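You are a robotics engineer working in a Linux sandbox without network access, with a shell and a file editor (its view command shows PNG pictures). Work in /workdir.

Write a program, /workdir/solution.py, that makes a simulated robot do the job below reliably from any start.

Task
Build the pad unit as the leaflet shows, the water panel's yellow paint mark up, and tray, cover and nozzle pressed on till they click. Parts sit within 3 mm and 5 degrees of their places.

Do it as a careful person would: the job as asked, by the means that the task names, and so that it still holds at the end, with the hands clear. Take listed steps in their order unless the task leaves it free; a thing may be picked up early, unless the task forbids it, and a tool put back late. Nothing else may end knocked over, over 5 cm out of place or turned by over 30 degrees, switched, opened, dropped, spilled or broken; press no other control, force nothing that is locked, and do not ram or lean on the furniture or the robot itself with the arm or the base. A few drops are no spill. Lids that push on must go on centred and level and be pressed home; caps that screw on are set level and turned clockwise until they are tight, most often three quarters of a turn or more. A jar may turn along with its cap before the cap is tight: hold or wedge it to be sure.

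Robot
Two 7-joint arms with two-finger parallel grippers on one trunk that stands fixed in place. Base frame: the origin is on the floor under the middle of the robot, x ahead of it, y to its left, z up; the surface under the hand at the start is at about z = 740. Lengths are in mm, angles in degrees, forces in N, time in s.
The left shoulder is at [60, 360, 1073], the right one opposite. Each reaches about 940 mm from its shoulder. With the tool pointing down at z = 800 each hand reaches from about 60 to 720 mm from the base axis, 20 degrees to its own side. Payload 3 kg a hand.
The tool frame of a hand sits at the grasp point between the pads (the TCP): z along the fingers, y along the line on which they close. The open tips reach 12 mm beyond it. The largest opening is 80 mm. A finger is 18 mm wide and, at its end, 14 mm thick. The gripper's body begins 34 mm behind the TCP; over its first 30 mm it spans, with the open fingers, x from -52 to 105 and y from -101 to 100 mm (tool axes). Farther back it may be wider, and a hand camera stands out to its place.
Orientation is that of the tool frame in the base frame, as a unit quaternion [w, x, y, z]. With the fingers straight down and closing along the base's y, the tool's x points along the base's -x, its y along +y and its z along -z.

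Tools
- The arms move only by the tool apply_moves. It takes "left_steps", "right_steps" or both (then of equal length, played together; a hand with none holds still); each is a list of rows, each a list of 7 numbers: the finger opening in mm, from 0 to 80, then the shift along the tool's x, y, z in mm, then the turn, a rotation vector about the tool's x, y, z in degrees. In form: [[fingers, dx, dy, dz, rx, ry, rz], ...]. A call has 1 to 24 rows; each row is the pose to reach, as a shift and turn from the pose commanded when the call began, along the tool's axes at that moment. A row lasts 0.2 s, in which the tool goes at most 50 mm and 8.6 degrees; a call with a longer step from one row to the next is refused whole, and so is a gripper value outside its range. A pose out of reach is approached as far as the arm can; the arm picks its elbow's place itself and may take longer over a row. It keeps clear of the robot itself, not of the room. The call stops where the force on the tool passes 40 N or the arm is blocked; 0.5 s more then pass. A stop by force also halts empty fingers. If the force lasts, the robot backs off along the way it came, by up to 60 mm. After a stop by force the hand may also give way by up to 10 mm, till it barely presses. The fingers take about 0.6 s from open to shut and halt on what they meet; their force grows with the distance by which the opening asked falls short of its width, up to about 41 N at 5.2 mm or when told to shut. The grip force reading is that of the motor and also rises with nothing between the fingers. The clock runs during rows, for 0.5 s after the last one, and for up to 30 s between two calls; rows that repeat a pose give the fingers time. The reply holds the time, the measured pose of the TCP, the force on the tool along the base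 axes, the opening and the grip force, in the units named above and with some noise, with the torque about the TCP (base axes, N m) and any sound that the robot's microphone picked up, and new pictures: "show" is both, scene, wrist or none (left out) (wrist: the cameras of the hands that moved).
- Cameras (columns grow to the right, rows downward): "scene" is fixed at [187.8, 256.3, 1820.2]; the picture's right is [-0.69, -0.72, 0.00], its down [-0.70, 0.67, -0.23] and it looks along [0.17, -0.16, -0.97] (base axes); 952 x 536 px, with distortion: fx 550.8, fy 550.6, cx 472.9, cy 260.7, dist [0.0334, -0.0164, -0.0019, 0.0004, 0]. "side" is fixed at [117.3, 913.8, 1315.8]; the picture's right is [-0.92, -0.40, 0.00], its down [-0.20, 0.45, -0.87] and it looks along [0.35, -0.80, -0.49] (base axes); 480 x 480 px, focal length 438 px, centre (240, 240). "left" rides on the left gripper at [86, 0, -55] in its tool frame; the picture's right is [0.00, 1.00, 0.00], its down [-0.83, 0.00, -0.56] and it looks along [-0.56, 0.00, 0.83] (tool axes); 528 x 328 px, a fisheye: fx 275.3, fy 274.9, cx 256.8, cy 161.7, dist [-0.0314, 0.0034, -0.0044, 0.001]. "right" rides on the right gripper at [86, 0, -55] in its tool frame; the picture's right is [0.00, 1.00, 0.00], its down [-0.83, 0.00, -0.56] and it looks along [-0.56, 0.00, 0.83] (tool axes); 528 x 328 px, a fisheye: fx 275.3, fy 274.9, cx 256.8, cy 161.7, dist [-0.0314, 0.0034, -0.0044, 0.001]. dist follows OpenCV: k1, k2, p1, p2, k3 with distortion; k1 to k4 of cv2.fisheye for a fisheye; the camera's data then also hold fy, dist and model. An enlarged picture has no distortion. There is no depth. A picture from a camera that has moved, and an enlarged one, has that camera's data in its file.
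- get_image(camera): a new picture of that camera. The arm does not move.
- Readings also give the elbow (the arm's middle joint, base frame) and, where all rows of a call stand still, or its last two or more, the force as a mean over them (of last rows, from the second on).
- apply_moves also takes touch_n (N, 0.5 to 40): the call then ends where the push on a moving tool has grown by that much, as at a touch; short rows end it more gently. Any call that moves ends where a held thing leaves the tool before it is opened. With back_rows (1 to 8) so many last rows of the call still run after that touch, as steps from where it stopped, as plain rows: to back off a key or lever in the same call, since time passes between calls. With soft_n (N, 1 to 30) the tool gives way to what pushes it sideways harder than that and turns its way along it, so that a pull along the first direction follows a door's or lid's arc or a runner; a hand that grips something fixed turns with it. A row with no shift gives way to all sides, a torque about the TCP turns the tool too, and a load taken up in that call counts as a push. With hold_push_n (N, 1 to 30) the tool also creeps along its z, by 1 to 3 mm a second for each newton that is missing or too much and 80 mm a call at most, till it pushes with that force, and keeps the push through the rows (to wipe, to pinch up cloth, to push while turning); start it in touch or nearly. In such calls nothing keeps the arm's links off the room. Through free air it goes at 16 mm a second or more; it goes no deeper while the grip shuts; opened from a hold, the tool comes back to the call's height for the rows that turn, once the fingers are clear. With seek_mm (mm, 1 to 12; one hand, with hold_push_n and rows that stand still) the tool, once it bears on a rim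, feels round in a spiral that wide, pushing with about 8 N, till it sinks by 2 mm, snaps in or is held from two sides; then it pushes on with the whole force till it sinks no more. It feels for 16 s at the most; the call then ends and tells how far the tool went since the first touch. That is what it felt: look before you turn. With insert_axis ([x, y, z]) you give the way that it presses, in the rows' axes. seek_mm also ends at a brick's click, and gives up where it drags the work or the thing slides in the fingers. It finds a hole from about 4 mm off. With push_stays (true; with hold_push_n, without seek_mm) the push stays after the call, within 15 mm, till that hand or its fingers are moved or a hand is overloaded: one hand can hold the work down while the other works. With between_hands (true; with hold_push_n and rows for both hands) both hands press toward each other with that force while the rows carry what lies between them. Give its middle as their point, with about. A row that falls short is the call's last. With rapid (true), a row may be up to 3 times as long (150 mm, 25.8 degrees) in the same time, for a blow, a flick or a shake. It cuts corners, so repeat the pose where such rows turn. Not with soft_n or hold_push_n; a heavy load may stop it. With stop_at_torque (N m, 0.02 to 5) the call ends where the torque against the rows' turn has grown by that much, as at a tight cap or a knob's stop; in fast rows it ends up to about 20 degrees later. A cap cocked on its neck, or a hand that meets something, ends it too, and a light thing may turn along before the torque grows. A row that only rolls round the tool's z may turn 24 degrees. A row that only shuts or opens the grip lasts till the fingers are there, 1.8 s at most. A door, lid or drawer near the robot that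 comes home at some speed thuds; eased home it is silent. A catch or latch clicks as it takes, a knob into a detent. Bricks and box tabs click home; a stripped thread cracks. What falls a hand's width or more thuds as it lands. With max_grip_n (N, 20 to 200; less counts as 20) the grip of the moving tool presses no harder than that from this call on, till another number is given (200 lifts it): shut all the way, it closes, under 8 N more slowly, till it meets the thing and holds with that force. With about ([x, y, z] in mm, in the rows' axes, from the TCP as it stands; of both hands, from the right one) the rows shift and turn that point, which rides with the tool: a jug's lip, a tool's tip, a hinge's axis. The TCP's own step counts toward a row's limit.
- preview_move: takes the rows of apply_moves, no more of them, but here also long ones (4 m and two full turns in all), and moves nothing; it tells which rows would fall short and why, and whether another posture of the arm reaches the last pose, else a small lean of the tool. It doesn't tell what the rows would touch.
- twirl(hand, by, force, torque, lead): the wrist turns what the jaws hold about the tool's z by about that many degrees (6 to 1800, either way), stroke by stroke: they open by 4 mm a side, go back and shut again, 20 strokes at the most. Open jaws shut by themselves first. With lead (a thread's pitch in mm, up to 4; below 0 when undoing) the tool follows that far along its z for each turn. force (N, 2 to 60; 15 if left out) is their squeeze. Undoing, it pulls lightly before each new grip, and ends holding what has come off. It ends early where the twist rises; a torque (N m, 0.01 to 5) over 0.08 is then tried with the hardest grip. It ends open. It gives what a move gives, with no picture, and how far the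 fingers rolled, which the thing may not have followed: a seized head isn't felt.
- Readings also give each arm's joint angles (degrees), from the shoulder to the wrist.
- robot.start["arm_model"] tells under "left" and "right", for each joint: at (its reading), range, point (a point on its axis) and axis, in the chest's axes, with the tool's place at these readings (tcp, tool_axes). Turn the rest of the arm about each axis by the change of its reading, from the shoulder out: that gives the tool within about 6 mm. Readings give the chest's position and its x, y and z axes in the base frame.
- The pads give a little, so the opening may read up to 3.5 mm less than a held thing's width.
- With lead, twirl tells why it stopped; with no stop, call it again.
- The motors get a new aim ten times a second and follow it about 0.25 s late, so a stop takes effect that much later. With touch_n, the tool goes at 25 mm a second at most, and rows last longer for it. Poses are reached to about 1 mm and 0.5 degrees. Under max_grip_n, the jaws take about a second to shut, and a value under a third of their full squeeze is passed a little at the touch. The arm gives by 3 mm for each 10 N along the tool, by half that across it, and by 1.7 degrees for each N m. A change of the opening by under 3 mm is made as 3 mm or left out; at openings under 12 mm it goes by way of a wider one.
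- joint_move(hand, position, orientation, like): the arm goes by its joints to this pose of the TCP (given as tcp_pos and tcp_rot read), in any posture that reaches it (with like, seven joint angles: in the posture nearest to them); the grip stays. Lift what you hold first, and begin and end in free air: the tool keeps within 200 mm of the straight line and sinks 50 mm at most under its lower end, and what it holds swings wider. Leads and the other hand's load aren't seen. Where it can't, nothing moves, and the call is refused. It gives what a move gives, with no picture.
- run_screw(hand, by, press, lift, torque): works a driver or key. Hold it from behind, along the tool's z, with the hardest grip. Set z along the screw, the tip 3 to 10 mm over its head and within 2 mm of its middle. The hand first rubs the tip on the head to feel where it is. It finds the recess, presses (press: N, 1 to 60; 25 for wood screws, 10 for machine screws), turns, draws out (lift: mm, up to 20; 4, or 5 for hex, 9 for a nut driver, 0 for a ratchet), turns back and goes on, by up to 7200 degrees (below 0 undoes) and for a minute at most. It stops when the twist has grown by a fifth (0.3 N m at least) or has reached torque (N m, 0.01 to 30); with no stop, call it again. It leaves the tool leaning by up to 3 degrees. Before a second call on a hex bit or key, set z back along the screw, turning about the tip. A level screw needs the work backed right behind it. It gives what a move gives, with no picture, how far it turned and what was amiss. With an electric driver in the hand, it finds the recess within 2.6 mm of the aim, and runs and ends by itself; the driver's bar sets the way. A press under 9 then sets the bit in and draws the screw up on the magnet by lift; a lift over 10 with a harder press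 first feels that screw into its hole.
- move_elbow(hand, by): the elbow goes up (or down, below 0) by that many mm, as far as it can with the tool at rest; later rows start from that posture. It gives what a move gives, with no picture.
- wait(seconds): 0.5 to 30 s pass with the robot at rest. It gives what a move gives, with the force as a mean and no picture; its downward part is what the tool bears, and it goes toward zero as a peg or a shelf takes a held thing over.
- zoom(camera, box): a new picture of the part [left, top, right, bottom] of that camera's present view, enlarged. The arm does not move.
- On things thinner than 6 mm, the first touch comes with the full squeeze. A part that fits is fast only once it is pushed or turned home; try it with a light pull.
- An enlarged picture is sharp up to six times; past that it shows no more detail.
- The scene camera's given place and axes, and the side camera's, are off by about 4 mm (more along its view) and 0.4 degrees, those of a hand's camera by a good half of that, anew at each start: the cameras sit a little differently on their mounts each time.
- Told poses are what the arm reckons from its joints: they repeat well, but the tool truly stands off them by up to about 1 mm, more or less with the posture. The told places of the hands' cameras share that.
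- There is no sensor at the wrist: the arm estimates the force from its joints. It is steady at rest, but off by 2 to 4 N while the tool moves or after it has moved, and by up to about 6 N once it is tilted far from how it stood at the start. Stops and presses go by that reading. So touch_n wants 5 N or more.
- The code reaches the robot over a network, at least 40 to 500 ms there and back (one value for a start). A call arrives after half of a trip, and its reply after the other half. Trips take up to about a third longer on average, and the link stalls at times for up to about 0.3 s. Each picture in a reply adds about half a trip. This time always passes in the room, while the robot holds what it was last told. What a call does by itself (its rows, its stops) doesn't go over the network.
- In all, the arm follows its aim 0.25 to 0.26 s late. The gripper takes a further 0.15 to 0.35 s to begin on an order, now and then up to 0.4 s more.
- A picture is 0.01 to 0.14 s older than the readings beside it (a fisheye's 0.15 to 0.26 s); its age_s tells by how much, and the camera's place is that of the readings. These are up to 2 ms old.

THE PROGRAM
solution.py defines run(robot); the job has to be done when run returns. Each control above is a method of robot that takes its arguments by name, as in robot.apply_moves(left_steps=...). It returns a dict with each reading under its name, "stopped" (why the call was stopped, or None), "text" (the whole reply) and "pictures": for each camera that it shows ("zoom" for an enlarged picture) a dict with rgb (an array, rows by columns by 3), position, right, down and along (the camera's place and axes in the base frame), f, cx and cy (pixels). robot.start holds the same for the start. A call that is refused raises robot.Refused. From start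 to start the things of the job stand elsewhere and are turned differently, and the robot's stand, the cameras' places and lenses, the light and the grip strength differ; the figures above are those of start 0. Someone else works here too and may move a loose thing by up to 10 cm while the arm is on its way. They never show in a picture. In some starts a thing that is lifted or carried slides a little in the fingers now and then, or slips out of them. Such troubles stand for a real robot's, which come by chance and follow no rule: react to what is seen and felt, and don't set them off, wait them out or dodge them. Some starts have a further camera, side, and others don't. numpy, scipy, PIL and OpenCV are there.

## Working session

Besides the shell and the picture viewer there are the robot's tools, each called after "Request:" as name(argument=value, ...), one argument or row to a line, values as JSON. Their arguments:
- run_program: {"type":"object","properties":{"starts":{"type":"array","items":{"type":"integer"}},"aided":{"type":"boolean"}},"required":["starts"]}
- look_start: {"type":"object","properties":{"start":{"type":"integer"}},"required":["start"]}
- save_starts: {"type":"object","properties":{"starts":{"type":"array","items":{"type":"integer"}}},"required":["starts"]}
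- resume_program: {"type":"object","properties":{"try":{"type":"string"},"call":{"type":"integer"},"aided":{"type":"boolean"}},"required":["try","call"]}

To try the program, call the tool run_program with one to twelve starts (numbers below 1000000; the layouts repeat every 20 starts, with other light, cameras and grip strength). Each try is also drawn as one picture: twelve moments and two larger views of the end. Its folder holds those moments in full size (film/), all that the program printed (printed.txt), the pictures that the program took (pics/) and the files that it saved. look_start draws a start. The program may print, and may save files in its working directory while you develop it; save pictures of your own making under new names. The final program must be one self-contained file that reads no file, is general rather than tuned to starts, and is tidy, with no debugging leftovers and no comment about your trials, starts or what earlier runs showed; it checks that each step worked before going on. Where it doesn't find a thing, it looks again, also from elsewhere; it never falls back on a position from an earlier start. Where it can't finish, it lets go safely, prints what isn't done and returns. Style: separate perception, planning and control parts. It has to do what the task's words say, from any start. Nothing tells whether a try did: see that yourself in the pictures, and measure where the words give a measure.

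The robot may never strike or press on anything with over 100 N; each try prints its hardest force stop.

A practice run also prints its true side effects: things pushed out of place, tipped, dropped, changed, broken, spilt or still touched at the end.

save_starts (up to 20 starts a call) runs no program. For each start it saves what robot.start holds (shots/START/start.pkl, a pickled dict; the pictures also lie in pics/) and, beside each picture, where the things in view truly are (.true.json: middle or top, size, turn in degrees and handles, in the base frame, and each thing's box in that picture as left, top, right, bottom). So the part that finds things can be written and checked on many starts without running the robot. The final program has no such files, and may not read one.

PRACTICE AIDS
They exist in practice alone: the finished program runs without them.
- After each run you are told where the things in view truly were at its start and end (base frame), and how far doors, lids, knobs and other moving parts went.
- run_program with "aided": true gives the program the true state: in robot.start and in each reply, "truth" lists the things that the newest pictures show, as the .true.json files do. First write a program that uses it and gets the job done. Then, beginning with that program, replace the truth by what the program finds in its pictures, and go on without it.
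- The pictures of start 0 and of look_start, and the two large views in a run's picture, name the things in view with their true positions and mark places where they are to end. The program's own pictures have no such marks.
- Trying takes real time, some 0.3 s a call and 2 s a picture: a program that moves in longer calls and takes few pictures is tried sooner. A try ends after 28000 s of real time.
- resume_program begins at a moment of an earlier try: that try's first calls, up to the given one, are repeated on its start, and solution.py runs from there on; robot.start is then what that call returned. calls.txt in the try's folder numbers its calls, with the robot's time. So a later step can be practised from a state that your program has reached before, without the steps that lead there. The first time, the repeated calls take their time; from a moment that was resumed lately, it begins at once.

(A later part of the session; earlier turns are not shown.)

View /workdir/v/m.png

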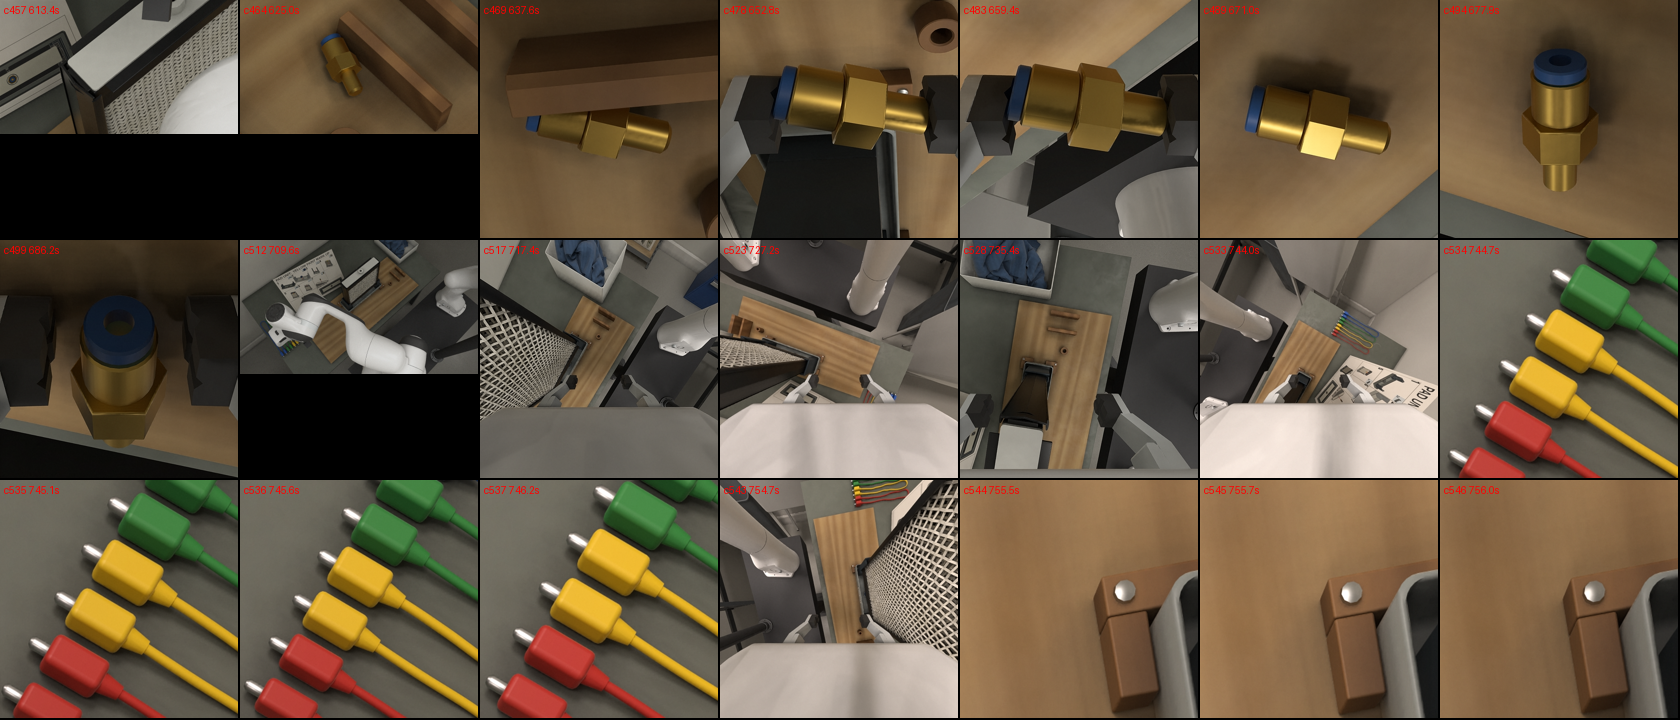

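```bash
cd /workdir && cat src/50_planning.py
```

```text
# ==================================================================================================
# Planning
# ==================================================================================================

LEAST_GAP = 2.0
ROOMY = 30.0          # a gap that counts as plenty
TRAVEL_GAP = 22.0     # the gap kept on the way
BACK_OFF = 80.0       # how far from a grasp the hand stops to look
HOVER = 35.0          # how far above the unit a part is lined up
HAND_OVER = 112.0     # how far above its seat the panel changes hands
SET_DOWN = 60.0       # from how far above the board a part is set down
LAG = 15.0            # how far a part may stay behind the fingertips that slide it
SHORTLIST = 40        # how many candidates are worked out in full


@dataclass
class Plan:
    hand: object
    grasp: Grasp
    cost: float
    pick: np.ndarray             # the posture before the grasp
    target: np.ndarray = None    # where the part is to go
    place: np.ndarray = None     # the posture above that place


def cheapest(plans):
    return min((plan for plan in plans if np.isfinite(plan.cost)), key=lambda plan: plan.cost, default=None)


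def threading(part, grasp):
    """Poses about the unit's mouth by which a part that is held at one end goes in: first the free end,
    drawn back from its wall, then, with that end against its wall, the held one. Each sways as it does."""
    end = np.sign(grasp.tool[1, 3])
    foot = shift(0, end * part.foot[1], part.foot[2])
    stations = np.array([(5, 5, 0), (3, 5, -4), (-10, 5, -4), (-11, 3, part.play[1]), (-14, -10, part.play[1]),
                         (-15, -15, 0)])     # the heights of the free and the held end, and how far out the free one is
    steps = []
    for first, last, count, sway in zip(stations, stations[1:], (4, 24, 5, 24, 4), (0, 3, 0, 1.8, 0)):
        for n in range(1, count + 1):
            free, held, outward = first + (last - first) * n / count
            tilt = turn(X, end * np.degrees((held - free) / (2 * part.foot[1])))
            steps.append(shift(sway * np.sin(np.pi * n / 4), -end * outward, held) @ foot @ tilt @ inv(foot))
    return steps


def righting(part, T):
    """Ways to set the fingertips beside the rim of a part that lies on its side, the shifts by which
    they then tip it over its lower edge, and where it then stands."""
    side = np.sign(T[2, 0])
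    rim, edge = np.multiply(part.rim, (side, 1, 1)), np.multiply(part.foot, (-side, 0, 1))
    beside = shift(9 * side, 0, -FINGER_TIP)
    grasps = [Grasp(pose(rim) @ axes(-side * X, Y) @ turn(Y, tilt) @ beside @ turn(Z, flip), 0, 44)
              for tilt in (-15, 0, 15) for flip in (0, 180)]
    lever, axis = T[:3, :3] @ (rim - edge), np.cross(T[:3, 2], Z)
    upright = pose(apply(T, edge), (turn(axis, angle_between(T[:3, 2], Z)) @ T)[:3, :3]) @ pose(-edge)
    return grasps, [pose(apply(turn(axis, angle), lever) - lever) for angle in range(2, 60, 2)], upright


def perches(part, T):
    """Ways to hold the fingertips just above the middle of a long part, however it lies."""
    solids = part.solids.at(T)
    above = pose((*solids.middle[:2, 3], solids.corners[:, 2].max())) @ axes(-Z, T[:3, 1])
    return [Grasp(inv(T) @ above @ turn(Y, tilt) @ shift(z=-FINGER_TIP - 4) @ turn(Z, flip), 0, 44, abs(tilt) / 15)
            for tilt in (0, -12, 12, -22, 22) for flip in (0, 180)]


class Planner:
    """Finds grasps, viewpoints and routes that keep the arms clear of everything."""

    def __init__(self, world, hands):
        self.world, self.hands = world, hands
        self.tried = []          # tool poses of grasps, so that one that fails is not chosen again and again
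        self.unreached = []      # hands, and postures that they could not get to

    def obstacles(self, hand, without=(), other_arm=True):
        solids = ROBOT_STAND
        if BASE in self.world:
            solids += self.world.solids((*without, hand.load))
            solids += sum(self.world.taken_plots, KEEP_OUT).at(self.world.board)
            if PANEL not in self.world:
                solids += PANEL.solids.at(self.world.rack)
        else:
            solids += box((250, 1200), 1200, (0, BOARD_TOP + 258))
        return solids + self.other(hand).solids() if other_arm else solids

    def other(self, hand):
        return next(other for other in self.hands if other is not hand)

    @staticmethod
    def link_clearance(arm, q, obstacles):
        """The least gap of the links from the elbow on, at each posture."""
        balls = arm.balls(q)[:, 3:].reshape(-1, 3)
        return (obstacles.distances(balls).min(0).reshape(len(q), -1) - arm.RADII[3:]).min(1)

    def clearance(self, arm, q, moving, obstacles):
        return np.minimum(obstacles.clearance(moving, arm.forward(q)[0], ROOMY), self.link_clearance(arm, q, obstacles))

    @staticmethod
    def postures(arm, tools):
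        """The easiest posture for each tool pose, and its margin."""
        seeds = [arm.middle + [0, 0, 0, 0, roll, 0, 0] for roll in (-60, 60)]
        q, margin = arm.solve(np.repeat(tools, 2, 0), np.tile(seeds, (len(tools), 1)), 30, easy=True)
        best = 2 * np.arange(len(tools)) + (arm.strain(q) + 25 / margin.clip(0.1, 35)).reshape(-1, 2).argmin(1)
        return q[best], margin[best]

    def strokes(self, arm, starts, ends, openings, obstacles):
        """The cost of each straight move of the tool, and the posture to begin it in."""
        starts, ends = np.array(starts), np.array(ends)
        stations = np.array([starts + (ends - starts) * share for share in (0, 0.5, 0.8, 1)])
        room, cost, first = np.full(len(ends), ROOMY), np.full(len(ends), np.inf), np.zeros((len(ends), 7))
        for T, opening in itertools.product(stations[::-1], np.unique(openings)):
            same = (openings == opening) & (room > LEAST_GAP)
            room[same] = np.minimum(room[same], obstacles.clearance(closing_solids(opening), T[same], ROOMY))

        def weigh(which, start):
            q, margin, gap = start, np.inf, room[which]
            for T in stations:
                q, reached = arm.solve(T[which], q, 5)
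                margin, gap = np.minimum(margin, reached), np.minimum(gap, self.link_clearance(arm, q, obstacles))
            total = 20 / gap.clip(0.1) + 25 / margin.clip(0.1, 35) + arm.strain(q) / 2
            better = (gap > LEAST_GAP) & (margin > 5) & (total < cost[which])
            cost[which[better]], first[which[better]] = total[better], start[better]
            return (margin > -90) & ((gap < room[which] - 3) | (margin < 20))

        free = np.flatnonzero(room > LEAST_GAP)
        if len(free):
            q = self.postures(arm, starts[free])[0]
            cramped = weigh(free, q)
            for angle in (-30, -15, 15, 30) if cramped.any() else ():
                weigh(free[cramped], arm.solve(starts[free[cramped]], arm.swivelled(q[cramped], angle))[0])
        return cost, first

    def grasp_costs(self, hand, grasps, places, obstacles, lift=None):
        """The cost and the first posture for each grasp (rows) at each of the part's places (columns).

        The hand comes along its fingers to take the part, or from `lift` mm above to leave it."""
        stances = [grasp.stance(lift is None) for grasp in grasps]
        ends = (np.array(places) @ np.array([tool for tool, _ in stances])[:, None]).reshape(-1, 4, 4)
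        starts = ends @ shift(z=-BACK_OFF) if lift is None else shift(z=lift) @ ends
        openings = np.repeat([opening for _, opening in stances], len(places))
        cost, q = self.strokes(hand.arm, starts, ends, openings, obstacles)
        for tool in self.tried:
            cost += 1.5 * (np.abs((ends - tool)[:, :3] @ np.diag([25, 25, 25, 1])).max((1, 2)) < 7)
        for owner, posture in self.unreached:
            cost += 4 * (owner is hand) * (np.abs(q - posture)[:, :6].max(1) < 12)
        return cost.reshape(len(grasps), -1), q.reshape(len(grasps), -1, 7)

    def equal_turns(self, part):
        """The turns that make no difference to the part as it stands."""
        upright = angle_between(self.world[part][:3, 2], Z) < 10
        return [turn(Z, angle) for angle in (part.turns if upright else (0,))]

    def seats(self, part):
        """Where the hand that picks a part up may bring it, and from how far above it comes there."""
        stop = HAND_OVER if part.second_grasps else 0
        seat = shift(z=stop) @ self.world.seat(part)
        return [seat @ turn(Z, angle) for angle in part.turns], part.depth - stop + HOVER

    def transfer(self, part, grasps, hands, targets, lift):
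        """The best way to take the part from where it is to one of the targets."""
        plans, here, turns = [], self.world[part], self.equal_turns(part)
        for hand in hands if len(targets) else ():
            obstacles = self.obstacles(hand, [part], other_arm=False)
            pick, before = self.grasp_costs(hand, grasps, [here @ same for same in turns], obstacles)
            pick += [[grasp.cost + max(0, -hand.side * grasp.tool[1, 3]) / 80] for grasp in grasps]
            best = np.transpose(np.unravel_index(pick.argsort(None)[:SHORTLIST], pick.shape))
            best = [(i, j) for i, j in best if np.isfinite(pick[i, j])]
            if best:
                turned = [replace(grasps[i], tool=turns[j] @ grasps[i].tool) for i, j in best]
                place, above = self.grasp_costs(hand, turned, targets, obstacles, lift)
                for (i, j), grasp, costs, postures in zip(best, turned, place, above):
                    costs = pick[i, j] + costs + np.abs(postures - before[i, j]).max(1) / 150
                    k = costs.argmin()
                    plans.append(Plan(hand, grasp, costs[k], before[i, j], targets[k], postures[k]))
                    plans[-1].parts = (grasp.cost, pick[i, j] - grasp.cost, costs[k] - pick[i, j])  #D
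        return cheapest(plans)

    def reach(self, part, place, grasps, hands, onward=None):
        """The best way to put a hand to a part at a place, and then, if so asked, to shift it onward.

        The other arm is taken to make way, unless it holds the part."""
        plans = []
        tools, openings = place @ np.array([grasp.tool for grasp in grasps]), [grasp.opening for grasp in grasps]
        for hand in hands:
            cost, q = self.grasp_costs(hand, grasps, [place], self.obstacles(hand, [part], self.other(hand).load))
            if onward is not None:
                obstacles = self.obstacles(hand, [part], other_arm=False)
                cost[:, 0] += self.strokes(hand.arm, tools, onward @ tools, openings, obstacles)[0]
            plans += [Plan(hand, grasp, cost[i, 0] + grasp.cost, q[i, 0]) for i, grasp in enumerate(grasps)]
        return cheapest(plans)

    def has_room(self, part, place, gap):
        """Tells whether a part would lie safely on the board at a place, with this gap about it."""
        middle = apply(inv(self.world.board) @ place, part.solids.middle[:3, 3])
        room = self.world.solids([part]).clearance(part.solids, place[None], ROOMY)[0]
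        return room > gap and (np.abs(middle[:2]) < BOARD_SIZE - ROOMY).all()

    def handling(self, part, place):
        """The best way to put a hand to a part that lies so: to lift it, or if it lies on its side, to tip it."""
        if abs(place[2, 2]) > 0.7:
            return self.reach(part, place, part.grasps if place[2, 2] > 0 else part.under_grasps, self.hands)
        grasps, arc, upright = righting(part, place)
        return self.reach(part, place, grasps, self.hands, arc[-1]) if self.has_room(part, upright, LEAST_GAP) else None

    def slide(self, part):
        """The best way to set the fingertips on a part and slide it to where it can be handled. The plan's
        target is that shift."""
        here, others, options = self.world[part], self.world.solids([part]), []
        for heading, length in itertools.product(range(0, 360, 10), (10, 20, 30, 45, 60, 90, 130, 190, 250)):
            path = np.array([pose(direction(heading) * way) for way in np.linspace(0, length + LAG, 13)])
            gaps = others.clearance(part.solids, path @ here, 2 * LEAST_GAP)
            if gaps.min() > gaps[0] - 1 and self.has_room(part, path[-1] @ here, 3 * LEAST_GAP):
                if onward := self.handling(part, pose(direction(heading) * length) @ here):
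                    options.append((onward.cost + length / 100, path[-1]))
        for _, move in sorted(options, key=lambda option: option[0]):
            if plan := self.reach(part, here, perches(part, here), self.hands, shift(z=-30) @ move):
                return replace(plan, target=move)
        return None

    def meeting(self, hand):
        """Where a hand best holds out its load, low over the board, for the other to take it from the
        opposite side; with the posture for that."""
        part, helper = hand.load, self.other(hand)
        spots = [apply(self.world.board, (x, 0, z)) * (1, 0, 1) + y * Y
                 for x in (-150, -100, -50) for y in (-150, 0, 150) for z in (150, 220, 300, 480)]
        places = np.array([pose(spot) @ turn(Z, yaw) @ axes(helper.side * Y, Z) @ turn(Z, roll)
                           for spot in spots for yaw in (-35, 0, 35) for roll in range(0, 360, 45)])
        obstacles = self.obstacles(hand, [part], other_arm=False)
        places = places[obstacles.clearance(part.solids, places, 2 * ROOMY) > ROOMY]
        (cost,), (postures,) = self.grasp_costs(hand, [hand.grasp], places, obstacles)
        cost += places[:, 2, 3] / 100
        best = cost.argsort()[:3 * SHORTLIST]
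        cost = cost[best] + self.grasp_costs(helper, part.grasps[::3], places[best], obstacles)[0].min(0)
        log('meeting', np.round(np.sort(cost)[:5], 1), np.round(places[best[cost.argmin()]], 1).tolist())  #D
        if not np.isfinite(cost.min()):
            raise Trouble(f"the {part.name} cannot be handed over")
        return places[best[cost.argmin()]], postures[best[cost.argmin()]]

    def free_places(self, part):
        """Places on the board with room about them, from which the part is easily mounted."""
        here, (targets, lift) = self.world[part], self.seats(part)
        heading = np.degrees(np.arctan2(-here[0, 1], here[1, 1]))
        places = np.array([shift(*apply(self.world.board, (x, y, 0))) @ turn(Z, heading + angle) @ part.rests[0]
                           for x in range(-120, 121, 40) for y in range(-360, 361, 40) for angle in range(0, 360, 45)])
        rim = box((170, 400), 600, (0, 99)).mirrored(X) + box(400, (420, 600), (0, 99)).mirrored(Y)
        on_board = rim.at(self.world.board).clearance(part.solids, places, 20) > 10
        room = self.world.solids([part]).clearance(part.solids, places, 90) * on_board
        way = np.linalg.norm(places[:, :3, 3] - here[:3, 3], axis=1)
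        places = [places[i] for i in np.argsort(way / 10 - room)[:2 * SHORTLIST] if room[i] > 15]
        if len(self.equal_turns(part)) > 8:
            return places
        cost = np.full(len(places), np.inf)
        for hand in self.hands if places else ():
            obstacles = self.obstacles(hand, [part], other_arm=False)
            mounting = self.grasp_costs(hand, part.grasps, targets, obstacles, lift)[0].min(1, keepdims=True)
            mounting += [[grasp.cost] for grasp in part.grasps]
            cost = np.minimum(cost, (self.grasp_costs(hand, part.grasps, places, obstacles)[0] + mounting).min(0))
        return [place for place, own in zip(places, cost) if own < cost.min() + 2]

    def viewpoints(self, hand, target, distances, elevations, judge, keep_clear=Solids()):
        """Postures from which the hand's camera looks at the target, the best first.

        `judge` gives the cost of a view by the camera's pose."""
        ways = [direction(heading, elevation) for heading in range(0, 360, 20) for elevation in elevations]
        mounts = [turn(Z, roll) @ turn(X, -8) @ inv(CAMERA_MOUNT) for roll in (0, 90, 180, 270)]
        tools = np.array([pose(target + way * distance) @ axes(-way, Z) @ mount
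                          for way in ways for distance in distances for mount in mounts])
        obstacles, moving = self.obstacles(hand) + keep_clear, hand.tool_solids()
        cost, q = np.full(len(tools), np.inf), np.zeros((len(tools), 7))
        free = np.flatnonzero(obstacles.clearance(moving, tools, ROOMY) > TRAVEL_GAP + 5)
        if len(free):
            q[free], margin = self.postures(hand.arm, tools[free])
            good = (margin > 8) & (self.link_clearance(hand.arm, q[free], obstacles) > TRAVEL_GAP + 5)
            cost[free] = np.where(good, 25 / margin.clip(1, 35) + hand.arm.strain(q[free]), np.inf)
        easier = 4 * np.arange(len(cost) // 4) + cost.reshape(-1, 4).argmin(1)
        easier = easier[np.isfinite(cost[easier])]
        cost = cost[easier] + [judge(tool @ CAMERA_MOUNT) for tool in tools[easier]]
        log('views', hand.name, len(easier), [(np.round((tools[easier[i]] @ CAMERA_MOUNT)[:3, 3] - target).astype(int).tolist(), round(float(judge(tools[easier[i]] @ CAMERA_MOUNT)), 1), round(float(cost[i]), 1)) for i in cost.argsort()[:3]])  #D
        return q[easier[cost.argsort()]]

    def way_out(self, hand):
        """Where a short straight move takes the hand to be clear of things; None if it is clear."""
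        obstacles, moving, here = self.obstacles(hand), hand.tool_solids(), hand.pose
        if self.clearance(hand.arm, hand.joints[None], moving, obstacles)[0] > TRAVEL_GAP:
            return None
        back = -here[:3, 2]
        ways = unit([back, Z, back + Z, back - X, Z - X, Z + X, back + hand.side * Y])
        tools = np.array([shift(*way * length) @ here for way in ways for length in np.linspace(5, BACK_OFF, 8)])
        q, margin = hand.arm.solve(tools, hand.joints)
        gaps = np.reshape([obstacles.clearance(moving, tools, ROOMY),
                           self.link_clearance(hand.arm, q, obstacles).clip(max=ROOMY)], (2, len(ways), -1))
        merit = (gaps.mean(2) + 10 * gaps.min(2).clip(max=LEAST_GAP)).sum(0) + 100 * (margin[7::8] > 0)
        merit[0] += 8
        return tools[8 * merit.argmax() + 7]

    def route(self, hand, goal, shunned=()):
        """Postures from the present one to the goal, with free straight lines between them that pass
        none of the shunned postures."""
        arm, obstacles, moving = hand.arm, self.obstacles(hand), hand.tool_solids()
        nodes = np.array([hand.joints, goal])
        ends = arm.forward(nodes)[0][:, :3, 3]
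        at_ends = self.clearance(arm, nodes, moving, obstacles)

        def free(a, b):
            q = np.linspace(a, b, int(np.abs(a - b).max() / 2) + 3)
            if any(np.abs(q - posture).max(1).min() < 8 for posture in shunned):
                return False
            away = np.linalg.norm(arm.forward(q)[0][:, None, :3, 3] - ends, axis=2)
            needed = np.minimum(TRAVEL_GAP, (at_ends - 1 - 0.2 * np.abs(at_ends) + 0.1 * away).min(1))
            return (self.clearance(arm, q, moving, obstacles) >= needed).all()

        if free(*nodes):
            return nodes
        sideways = (*itertools.product((0, -90, -180), (0, 140)), (60, 0), (0, -70))
        offsets = [shift(x, y * hand.side, z) for x, y in sideways for z in (0, 60, 140, 240, 340)]
        seeds = np.linspace(*nodes, 5)
        detours = np.array([offset @ T for T in arm.forward(seeds)[0] for offset in offsets])
        q, margin = arm.solve(detours, np.repeat(seeds, len(offsets), 0), 20)
        nodes = np.r_[nodes, q[(margin > 5) & (self.clearance(arm, q, moving, obstacles) > TRAVEL_GAP)]]
        tips = arm.forward(nodes)[0][:, :3, 3]
        length = np.linalg.norm(tips[:, None] - tips, axis=2) + 2 * np.abs(nodes[:, None] - nodes).max(2) + 40
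        queue, done = [(0.0, 0.0, [0])], set()
        for _ in range(2000):
            while queue and queue[0][2][-1] in done:
                heapq.heappop(queue)
            if not queue:
                break
            _, cost, path = heapq.heappop(queue)
            last = path[-1]
            if len(path) > 1 and not free(nodes[path[-2]], nodes[last]):
                continue
            if last == 1:
                return nodes[path]
            done.add(last)
            for n in set(range(len(nodes))) - done:
                so_far = cost + length[last, n]
                heapq.heappush(queue, (so_far + 1.5 * length[n, 1] * (n != 1), so_far, path + [n]))
        log('route', at_ends, len(nodes), len(done), np.round(nodes[:2]))  #D
        raise Refusal(f"no free way for the {hand.name} hand")
```

```bash
cd /workdir && cat src/60_control.py; cat src/38_world.py
```

```text
# ==================================================================================================
# Control
# ==================================================================================================

MAX_ROWS = 24
JOINT_LEG = 50.0
SIDES = {"left": 1, "right": -1}
ARM_ERROR = spread(0.7, 0.06)


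class Link:
    """Makes the calls to the robot, keeps its latest readings and tells the world of them."""

    def __init__(self, robot, world):
        self.robot, self.world = robot, world
        self.readings, self.postures = {}, {}
        self.at_rest = True
        self.clicked = False
        self._take_in(robot.start)

    def call(self, name, **arguments):
        try:
            reply = getattr(self.robot, name)(**arguments)
        except self.robot.Refused as refusal:
            raise Refusal(f"{name} was refused: {refusal}") from refusal
        self.at_rest = name in ("wait", "zoom")
        self.clicked |= any(line.startswith("heard") and ("snap" in line or "click" in line)
                            for line in reply["text"].splitlines())
        self._take_in(reply)
        dev_call(self, name, arguments, reply)  #D
        return reply

    def _take_in(self, reply):
        self.readings.update(reply)
        for side in SIDES:
            w, x, y, z = self.readings[f"{side}_tcp_rot"]
            told = pose(self.readings[f"{side}_tcp_pos"], Rotation.from_quat([x, y, z, w]).as_matrix())
            self.world.local[f"{side} as told"] = told
            posture = np.array(self.readings[f"{side}_joint angles"])
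            if side in self.postures:
                kept = np.exp(-np.abs(posture - self.postures[side]).max() / 70)
                self.world.fade(f"{side} tool", kept, pose(), ARM_ERROR)
            else:
                self.world.place(f"{side} tool", pose(), ARM_ERROR, f"{side} as told")
            self.postures[side] = posture


class Hand:
    """Moves one arm and its gripper, and keeps track of what it holds."""

    def __init__(self, link, world, name):
        self.link, self.world, self.name = link, world, name
        self.side, self.tool = SIDES[name], f"{name} tool"
        self.arm = Arm(link.readings, name)
        self.command, self.opening = self.told, min(self.width, 80.0)
        self.load = self.grasp = self.grip_width = None

    def _reading(self, name):
        return np.array(self.link.readings[f"{self.name}_{name}"], float)

    @property
    def told(self):
        return self.world[f"{self.name} as told"]

    @property
    def pose(self):
        return self.world[self.tool]

    @property
    def aim(self):
        """Where the tool has been sent; friction in the joints keeps it a little off that."""
        return self.command @ self.world.local[self.tool]

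    @property
    def held(self):
        """The load's pose in the tool's axes."""
        return self.world.local[self.load]

    @property
    def joints(self):
        return self._reading("joint angles")

    @property
    def width(self):
        return float(self._reading("width"))

    @property
    def pushing(self):
        return np.linalg.norm(self._reading("wrist_force")) > 15

    def tool_solids(self):
        """The gripper and its load, in the tool's axes."""
        solids = gripper_solids(self.width)
        return solids + self.load.solids.at(self.held) if self.load else solids

    def solids(self, bulk=0.0):
        """The gripper and the arm, the latter thicker by `bulk`, where they are now."""
        balls = [pose(middle) for middle in self.arm.balls(self.joints[None])[0]]
        return gripper_solids(self.width).at(self.pose) + Solids(balls, np.outer(self.arm.RADII, [0.9] * 3) + bulk)

    def _move(self, name, commands, **arguments):
        """Makes a call that goes through these commanded poses. Tells whether a touch ended it."""
        stopped = self.link.call(name, **arguments)["stopped"] or ""
        if stopped:
            passed = [between(a, b, share) for a, b in zip([self.command, *commands], commands)
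                      for share in np.linspace(0, 1, 9)]
            commands = [min(passed, key=lambda T: apart(T, self.told)[0])]
        followed = np.less(apart(commands[-1], self.told), (3, 1.5)).all() or (self.pushing and not stopped)
        self.command = commands[-1] if followed else self.told
        if self.command is not commands[-1]: log('aim reset', self.name, name, np.round(twist(inv(commands[-1]) @ self.told), 1))  #D
        if self.load and ("left the tool" in stopped or self.width < self.grip_width - 5):
            lost = self.load
            self.release()
            raise Slip(lost)
        if stopped and "as much as was asked" not in stopped:
            raise (Trouble if "touch_n" in arguments else Knock)(f"the {self.name} hand was stopped: {stopped}")
        return bool(stopped)

    def _rows(self, openings, commands, **options):
        rows = [[float(opening), *map(float, twist(inv(self.command) @ T))] for opening, T in zip(openings, commands)]
        return self._move("apply_moves", commands, **{f"{self.name}_steps": rows}, **options)

    def play(self, poses, **options):
        """Goes through these poses, one to a row. Tells whether a touch ended the move."""
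        commands = np.array(poses) @ inv(self.world.local[self.tool])
        for first in range(0, len(commands), MAX_ROWS):
            chunk = list(commands[first:first + MAX_ROWS])
            if self._rows([self.opening] * len(chunk), chunk, **options):
                return True
            distance, angle = apart(self.told, chunk[-1])
            if distance > 15 and self.pushing and options:
                return True
            if distance > 15 or angle > 6:
                raise Trouble(f"the {self.name} hand fell {distance:.0f} mm and {angle:.0f} degrees short")
        return False

    def _leg(self, q):
        """Goes by the joints to a posture. Tells whether the arm has taken it."""
        tool = self.arm.forward(q[None])[0][0]
        x, y, z, w = Rotation.from_matrix(tool[:3, :3]).as_quat().tolist()
        try:
            self._move("joint_move", [tool], hand=self.name, position=tool[:3, 3].tolist(),
                       orientation=[w, x, y, z], like=q.tolist())
        except Refusal:
            return False
        return np.abs(np.diff(self.arm.balls(np.array([q, self.joints])), axis=0)).max() < 30

    def follow(self, route):
        """Goes by the joints from posture to posture, in legs short enough to stay on the way.

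        If the robot refuses a leg, or takes another posture than the one asked, this stops and gives the
        middle of that leg."""
        t0 = DEV['t']  #D
        for a, b in zip(route, route[1:]):
            stations = np.linspace(a, b, int(np.abs(a - b).max() / JOINT_LEG) + 2)
            for last, q in zip(stations, stations[1:]):
                if not self._leg(q):
                    log('diverted', np.round(last), np.round(q), np.round(self.joints))  #D
                    return (last + q) / 2
        log('follow', self.name, len(route), '%.1fs' % (DEV['t'] - t0), np.abs(route[0] - route[-1]).max().round(), 'want', np.round(route[-1]).astype(int), 'off', np.abs(self.joints - route[-1]).max().round(1))  #D
        return None

    def line(self, target, pace=0.3):
        """Goes straight to a pose, gathering and losing speed gently; pace 1 is the fastest."""
        distance, angle = apart(self.aim, target)
        count = int(np.ceil(max(distance / 45, angle / 7.5) / pace)) + 3
        speed = np.minimum(np.minimum(np.arange(1, count + 1), np.arange(count, 0, -1)), 4)
        self.play([between(self.aim, target, share) for share in np.cumsum(speed) / speed.sum()])

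    def feel(self, targets, force, step=4.0):
        """Goes straight from target to target until it is pushed back. Tells whether it was."""
        poses = []
        for a, b in zip([self.aim, *targets], targets):
            distance, angle = apart(a, b)
            count = max(int(np.ceil(max(distance, 4 * angle) / step)), 1)
            poses += [between(a, b, n / count) for n in range(1, count + 1)]
        return self.play(poses, touch_n=force)

    def set_fingers(self, opening):
        if opening == 0 or abs(opening - self.width) > 1.5:
            self.opening = opening
            self._rows([opening] * 3, [self.command] * 3)

    def grip(self, part, grasp):
        """Closes on a part, gently at first, and checks by the width that it is between the pads."""
        openings = [*np.arange(self.width - 4, max(grasp.width + 2, 12), -4.0), 0, 0, 0]
        self.opening = 0
        self._rows(openings, [self.command] * len(openings))
        log('grip', self.name, part.name, self.width, self._reading('grasp_force'), self._reading('wrist_force'))  #D
        if not (grasp.width - 4 if grasp.exact else 1) < self.width < grasp.width + 3:
            width = self.width
            self.set_fingers(grasp.opening)
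            raise Trouble(f"the fingers closed to {width:.0f} mm on the {part.name}")
        self.load, self.grasp, self.grip_width = part, grasp, self.width
        self.world.place(part, inv(grasp.tool), spread(0, 0), self.tool)
        self.world.loosen([part], grasp.error, self.pose)

    def release(self):
        if self.world.carrier[self.load] == self.tool:
            self.world.carry(self.load, BASE)
        self.load = None
        self.set_fingers(self.grasp.opening)


# ==================================================================================================
# Perception: what is believed
# ==================================================================================================

def looseness(part):
    """The covariance of a part about its seat."""
    return flat(0.6 * np.array(part.play), 0.2 * part.play[0]) + spread(0.15, 0.06)


def adjoint(T):
    """Takes a small motion in the axes of T to the axes in which T is given."""
    R, lever = T[:3, :3], np.cross(np.eye(3), T[:3, 3])
    return np.block([[R, np.radians(1) * lever @ R], [np.zeros((3, 3)), R]])


class World:
    """The poses of parts, hands and cameras, with the covariance of all their errors together.

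    A thing may ride on a carrier: a part or a camera on a hand, a hand on its told pose. What one
    picture shows of two things thus tells how they stand to each other, whatever the camera's error."""

    def __init__(self):
        self.local, self.carrier, self.slot = {}, {}, {}
        self.covariance = np.zeros((0, 0))
        self.mounted = []
        self.taken_plots = PLOTS

    def __contains__(self, key):
        return key in self.local

    def __getitem__(self, key):
        carrier = self.carrier.get(key)
        return self.local[key] if carrier is None else self[carrier] @ self.local[key]

    def copy(self):
        other = World()
        other.take_over(self)
        return other

    def take_over(self, other):
        for name, value in vars(other).items():
            setattr(self, name, value.copy())

    def place(self, key, T, covariance, carrier=None):
        """Starts afresh with a thing; T is its pose on its carrier."""
        if key not in self.slot:
            self.slot[key] = slice(len(self.covariance), len(self.covariance) + 6)
            self.covariance = np.pad(self.covariance, (0, 6))
        own = self.slot[key]
        self.covariance[own], self.covariance[:, own] = 0, 0
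        self.covariance[own, own] = covariance
        self.local[key], self.carrier[key] = T, carrier

    def forget(self, key):
        self.local.pop(key, None)
        self.carrier.pop(key, None)

    def loosen(self, keys, covariance, frame):
        """Allows for these things having moved together, by a covariance about the given frame."""
        moves = np.zeros((len(self.covariance), 6))
        for key in keys:
            moves[self.slot[key]] = adjoint(inv(self[key]) @ frame)
        self.covariance += moves @ covariance @ moves.T

    def suppose(self, part, T, covariance):
        """Starts afresh with a part at about this pose. All parts that are not held ride on the base."""
        self.place(part, T if part is BASE else inv(self[BASE]) @ T, spread(0, 0), None if part is BASE else BASE)
        self.loosen([part], covariance, part.solids.at(T).middle)

    def fade(self, key, kept, usual, covariance):
        """Keeps only a share of what is known of a pose that otherwise scatters so about a usual one."""
        own = self.slot[key]
        self.local[key] = between(usual, self.local[key], kept)
        self.covariance[own] *= kept
        self.covariance[:, own] *= kept
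        self.covariance[own, own] += (1 - kept ** 2) * covariance

    def note_mounted(self, part):
        """From now on the part rides on what bears it."""
        self.place(part, inv(self[SUPPORT[part]]) @ self.nearest_seat(part), looseness(part), SUPPORT[part])
        self.mounted.append(part)

    def unsettle(self, part):
        """Allows for the base or a mounted part having shifted within its play."""
        if part is BASE:
            self.loosen([BASE], flat(0.6, 0.2), self[BASE])
        else:
            self.fade(part, 0.8, inv(self[SUPPORT[part]]) @ self.nearest_seat(part), looseness(part))

    def carry(self, key, carrier):
        """Hands a thing over to another carrier, where it is."""
        T, own, moves = self[key], self.slot[key], np.eye(len(self.covariance))
        for holder, sign in ((self.carrier[key], 1), (carrier, -1)):
            moves[own, self.slot[holder]] += sign * adjoint(inv(T) @ self[holder])
        self.covariance = moves @ self.covariance @ moves.T
        self.local[key], self.carrier[key] = inv(self[carrier]) @ T, carrier

    def move(self, key, motion):
        """Moves a thing in its own axes, and leaves it as well known as it was."""
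        own, moves = self.slot[key], np.eye(len(self.covariance))
        moves[own, own] = adjoint(inv(motion))
        self.covariance = moves @ self.covariance @ moves.T
        self.local[key] = self.local[key] @ motion

    def correct(self, change):
        for key, own in self.slot.items():
            if key in self:
                self.local[key] = self.local[key] @ from_twist(change[own])

    def slopes(self, key, points, ways):
        """How far points of a thing move along the given ways with each of the errors."""
        slopes = np.zeros((len(points), len(self.covariance)))
        while key in self.slot:
            T = self[key]
            levers = np.radians(np.cross(points - T[:3, 3], ways))
            slopes[:, self.slot[key]] = np.c_[ways @ T[:3, :3], levers @ T[:3, :3]]
            key = self.carrier[key]
        return slopes

    def offset_slopes(self, key, other, points):
        """The slopes of where these points of one thing are relative to another, along x, y and z."""
        points, ways = np.repeat(points, 3, 0), np.tile(np.eye(3), (len(points), 1))
        return self.slopes(key, points, ways) - self.slopes(other, points, ways)

    def doubt(self, key, other, points):
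        """The largest standard deviations along x, y and z of these points, relative to another thing."""
        slopes = self.offset_slopes(key, other, points)
        return np.sqrt((slopes @ self.covariance * slopes).sum(1)).reshape(-1, 3).max(0)

    @property
    def parts(self):
        return [part for part in (BASE, *ORDER) if part in self]

    @property
    def board(self):
        return self[BASE] @ inv(BASE_ON_BOARD)

    @property
    def rack(self):
        """The pose of a panel that stands in the board's rack."""
        return self.board @ RACK @ PANEL.rests[0]

    def off_board(self, points):
        """How far points lie beyond the board's edges, seen from above."""
        return np.linalg.norm((np.abs(apply(inv(self.board), points)[..., :2]) - BOARD_SIZE).clip(0), axis=-1)

    def seat(self, part):
        """Where the part belongs, as the part that bears it stands now."""
        return self[SUPPORT[part]] @ inv(SUPPORT[part].seat) @ part.seat

    def nearest_seat(self, part):
        return nearest_turn(part, self.seat(part), self[part])

    def miss(self, part):
        """How far to the side a part's middle is from where it belongs."""
        middle = part.solids.middle[:3, 3]
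        return np.linalg.norm((apply(self[part], middle) - apply(self.nearest_seat(part), middle))[:2])

    def feet_offsets(self, part):
        """How far a part's feet are from where they belong, in the seat's axes."""
        return apply(inv(self.nearest_seat(part)) @ self[part], part.feet) - part.feet

    def over_seat(self, part):
        """Tells whether a part is in the unit or above it, roughly in line with its seat."""
        return part in self and np.abs(self.feet_offsets(part)[:, :2]).max() < 45

    def solids(self, without=()):
        things = (part.solids.at(self[part]) for part in self.parts if part not in without)
        return sum(things, BOARD_FIXTURES.at(self.board))
```

```bash
cd /workdir && grep -n "off_board" src/*.py; cat dev/devtail.py | head -120; ls runs | tail -40 | tr '\n' ' '
```

```text
src/38_world.py:143:    def off_board(self, points):
src/44_search.py:24:            self.off_board = world.off_board(GROUND)
src/44_search.py:25:            wooden = shown & (self.off_board < 1)
src/44_search.py:28:            self.off_board = np.zeros(shown.shape)
src/44_search.py:32:        self.surface = GROUND + (BOARD_TOP - BOARD_THICKNESS * (self.off_board > 0))[..., None] * Z
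src/44_search.py:73:        match = cv2.filter2D(evidence, -1, turned, borderType=cv2.BORDER_CONSTANT) - overview.off_board / 150
src/46_eyes.py:108:                support = (result.support[part] - result.world.off_board(place[:3, 3]) / 250

import pickle, time, traceback
np.set_printoptions(suppress=True, linewidth=200, precision=2)
DEV={'calls':[],'fits':[],'n':0,'t':0,'truth':{}}
LOG=open('log.txt','w')
def log(*a): print('%3d %5.0f'%(DEV['n'],DEV['t']),*a,flush=True,file=LOG)
NAMES={'drain strainer':STRAINER,'short pad frame':FRAME,'small water panel':PANEL,'black water tray':TRAY,'splash cover':COVER,'feed nozzle':NOZZLE,'drain base':BASE}
def dev_call(link,name,args,reply):
    DEV['n']+=1; DEV['t']=link.readings.get('time',0)
    if name=='zoom':
        reply['pictures']['zoom']['n']=DEV['n']
        for t in reply.get('truth',[]):
            if t['name'] in NAMES: DEV['truth'][NAMES[t['name']]]=(DEV['n'],t)
    if name not in('zoom','wait'):
        DEV['calls'].append((DEV['n'],name,args,{k:v for k,v in reply.items() if k not in('pictures','text','truth')}))
        extra=[l for l in reply['text'].split('\n') if not l.startswith(('time','left_','right_','chest','left joints','right joints','stops so far')) and 'as much as was asked' not in l]
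        if extra: log('TEXT',[l[:300] for l in extra])
_pi=Picture.__init__
def _init(self,data,*a): _pi(self,data,*a); self.n=data.get('n')
Picture.__init__=_init
def dev_name(k): return getattr(k,'name',k)
def dev_world(W): return dict(local={dev_name(k):v for k,v in W.local.items()},carrier={dev_name(k):dev_name(v) for k,v in W.carrier.items()},slot={dev_name(k):v for k,v in W.slot.items() if k in W or dev_name(k)!='pads'},covariance=W.covariance.astype(np.float32),mounted=[p.name for p in W.mounted])
CENTRE={BASE:52,STRAINER:12,FRAME:134.8,PANEL:0,TRAY:-25.5,COVER:-14.5,NOZZLE:7}
def dev_truth(W,part):
    if part not in DEV['truth'] or DEV['n']-DEV['truth'][part][0]>8: return ''
    t=DEV['truth'][part][1]; return ' T-B%s y%s t%s'%(np.round(np.array(t['centre'])-apply(W[part],[0,0,CENTRE[part]]),1),t['yaw'],t['tilt'])
def dev_fit(eyes,tag,W,pictures,parts,result,motion=None,frame=None):
    if tag=='follow':
        tag+=' '+','.join('%.2f:%.0f'%(r.support[parts[0]],r.evidence)+'*'*(r is result) for r in DEV['follow'])
        if not result: result=DEV.get('rejected') or DEV['follow'][-1]; tag+=' NONE'
    DEV['rejected']=None
    trial=result.world; support={p:result.support.get(p,0) for p in parts}
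    DEV['fits'].append(dict(tag=tag,motion=motion,frame=frame,pics=[(p.n,p.camera,p.screens.poses.astype(np.float32),p.screens.half) for p in pictures],parts=[p.name for p in parts],prior=dev_world(W),post=dev_world(trial),support={p.name:v for p,v in support.items()},widths={h.name:h.width for h in eyes.hands}))
    log('#%d'%(len(DEV['fits'])-1),tag,''.join(p.camera[0] for p in pictures),'; '.join('%s %.2f d%.1f/%.1f%s'%(p.name,support[p],*apart(W[p],trial[p]),dev_truth(trial,p)) for p in parts))
def dev_plan(tag,part,plan): log(tag,part.name,plan and (plan.hand.name,'%.1f'%plan.cost,np.round(twist(plan.grasp.tool)),plan.grasp.opening,np.round(plan.pick),None if plan.target is None else np.round(plan.target[:3,3])))
def dev_state(job,part,*more):
    W=job.world; log('  >',*more,part.name,'off',np.round(twist(inv(W.nearest_seat(part))@W[part]),1),'doubt',W.doubt(part,SUPPORT[part],apply(W[part],part.feet)),
        *[('slid',np.round(twist(h.held@h.grasp.tool),1)) for h in job.hands if h.load is part])
_run=run
def run(robot):
    t=time.process_time()
    try: _run(robot)
    except Exception as e: traceback.print_exc(file=LOG); print('EXC',repr(e))
    log('cpu',time.process_time()-t)
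    if 'truth' in robot.start:
        T={t['name']:t for t in robot.get_image(camera='scene').get('truth',[])}
        b=np.array((T.get('drain base') or DEV['truth'].get(BASE,(0,dict(centre=[0,0,0])))[1])['centre'])
        log('END base',b,*['%s %s'%(NAMES[k].name,np.array(t['centre'])-b) for k,t in T.items() if k in NAMES and NAMES[k] is not BASE])
    pickle.dump(dict(calls=DEV['calls'],fits=DEV['fits'],start={k:v for k,v in robot.start.items() if k!='pictures'}),open('dev.pkl','wb'))
056_start187 056_start188 056_start189 056_start190 056_start191 056_start192 057_start186 058_start186 059_start186 060_start1 060_start10 060_start2 060_start3 060_start4 060_start5 060_start7 060_start8 061_start11 061_start12 061_start13 061_start15 061_start16 061_start18 061_start2 061_start3 061_start6 061_start9 062_start13 063_start193 063_start194 063_start195 063_start196 063_start197 063_start198 063_start199 063_start200 063_start201 063_start202 063_start203 063_start204 
```

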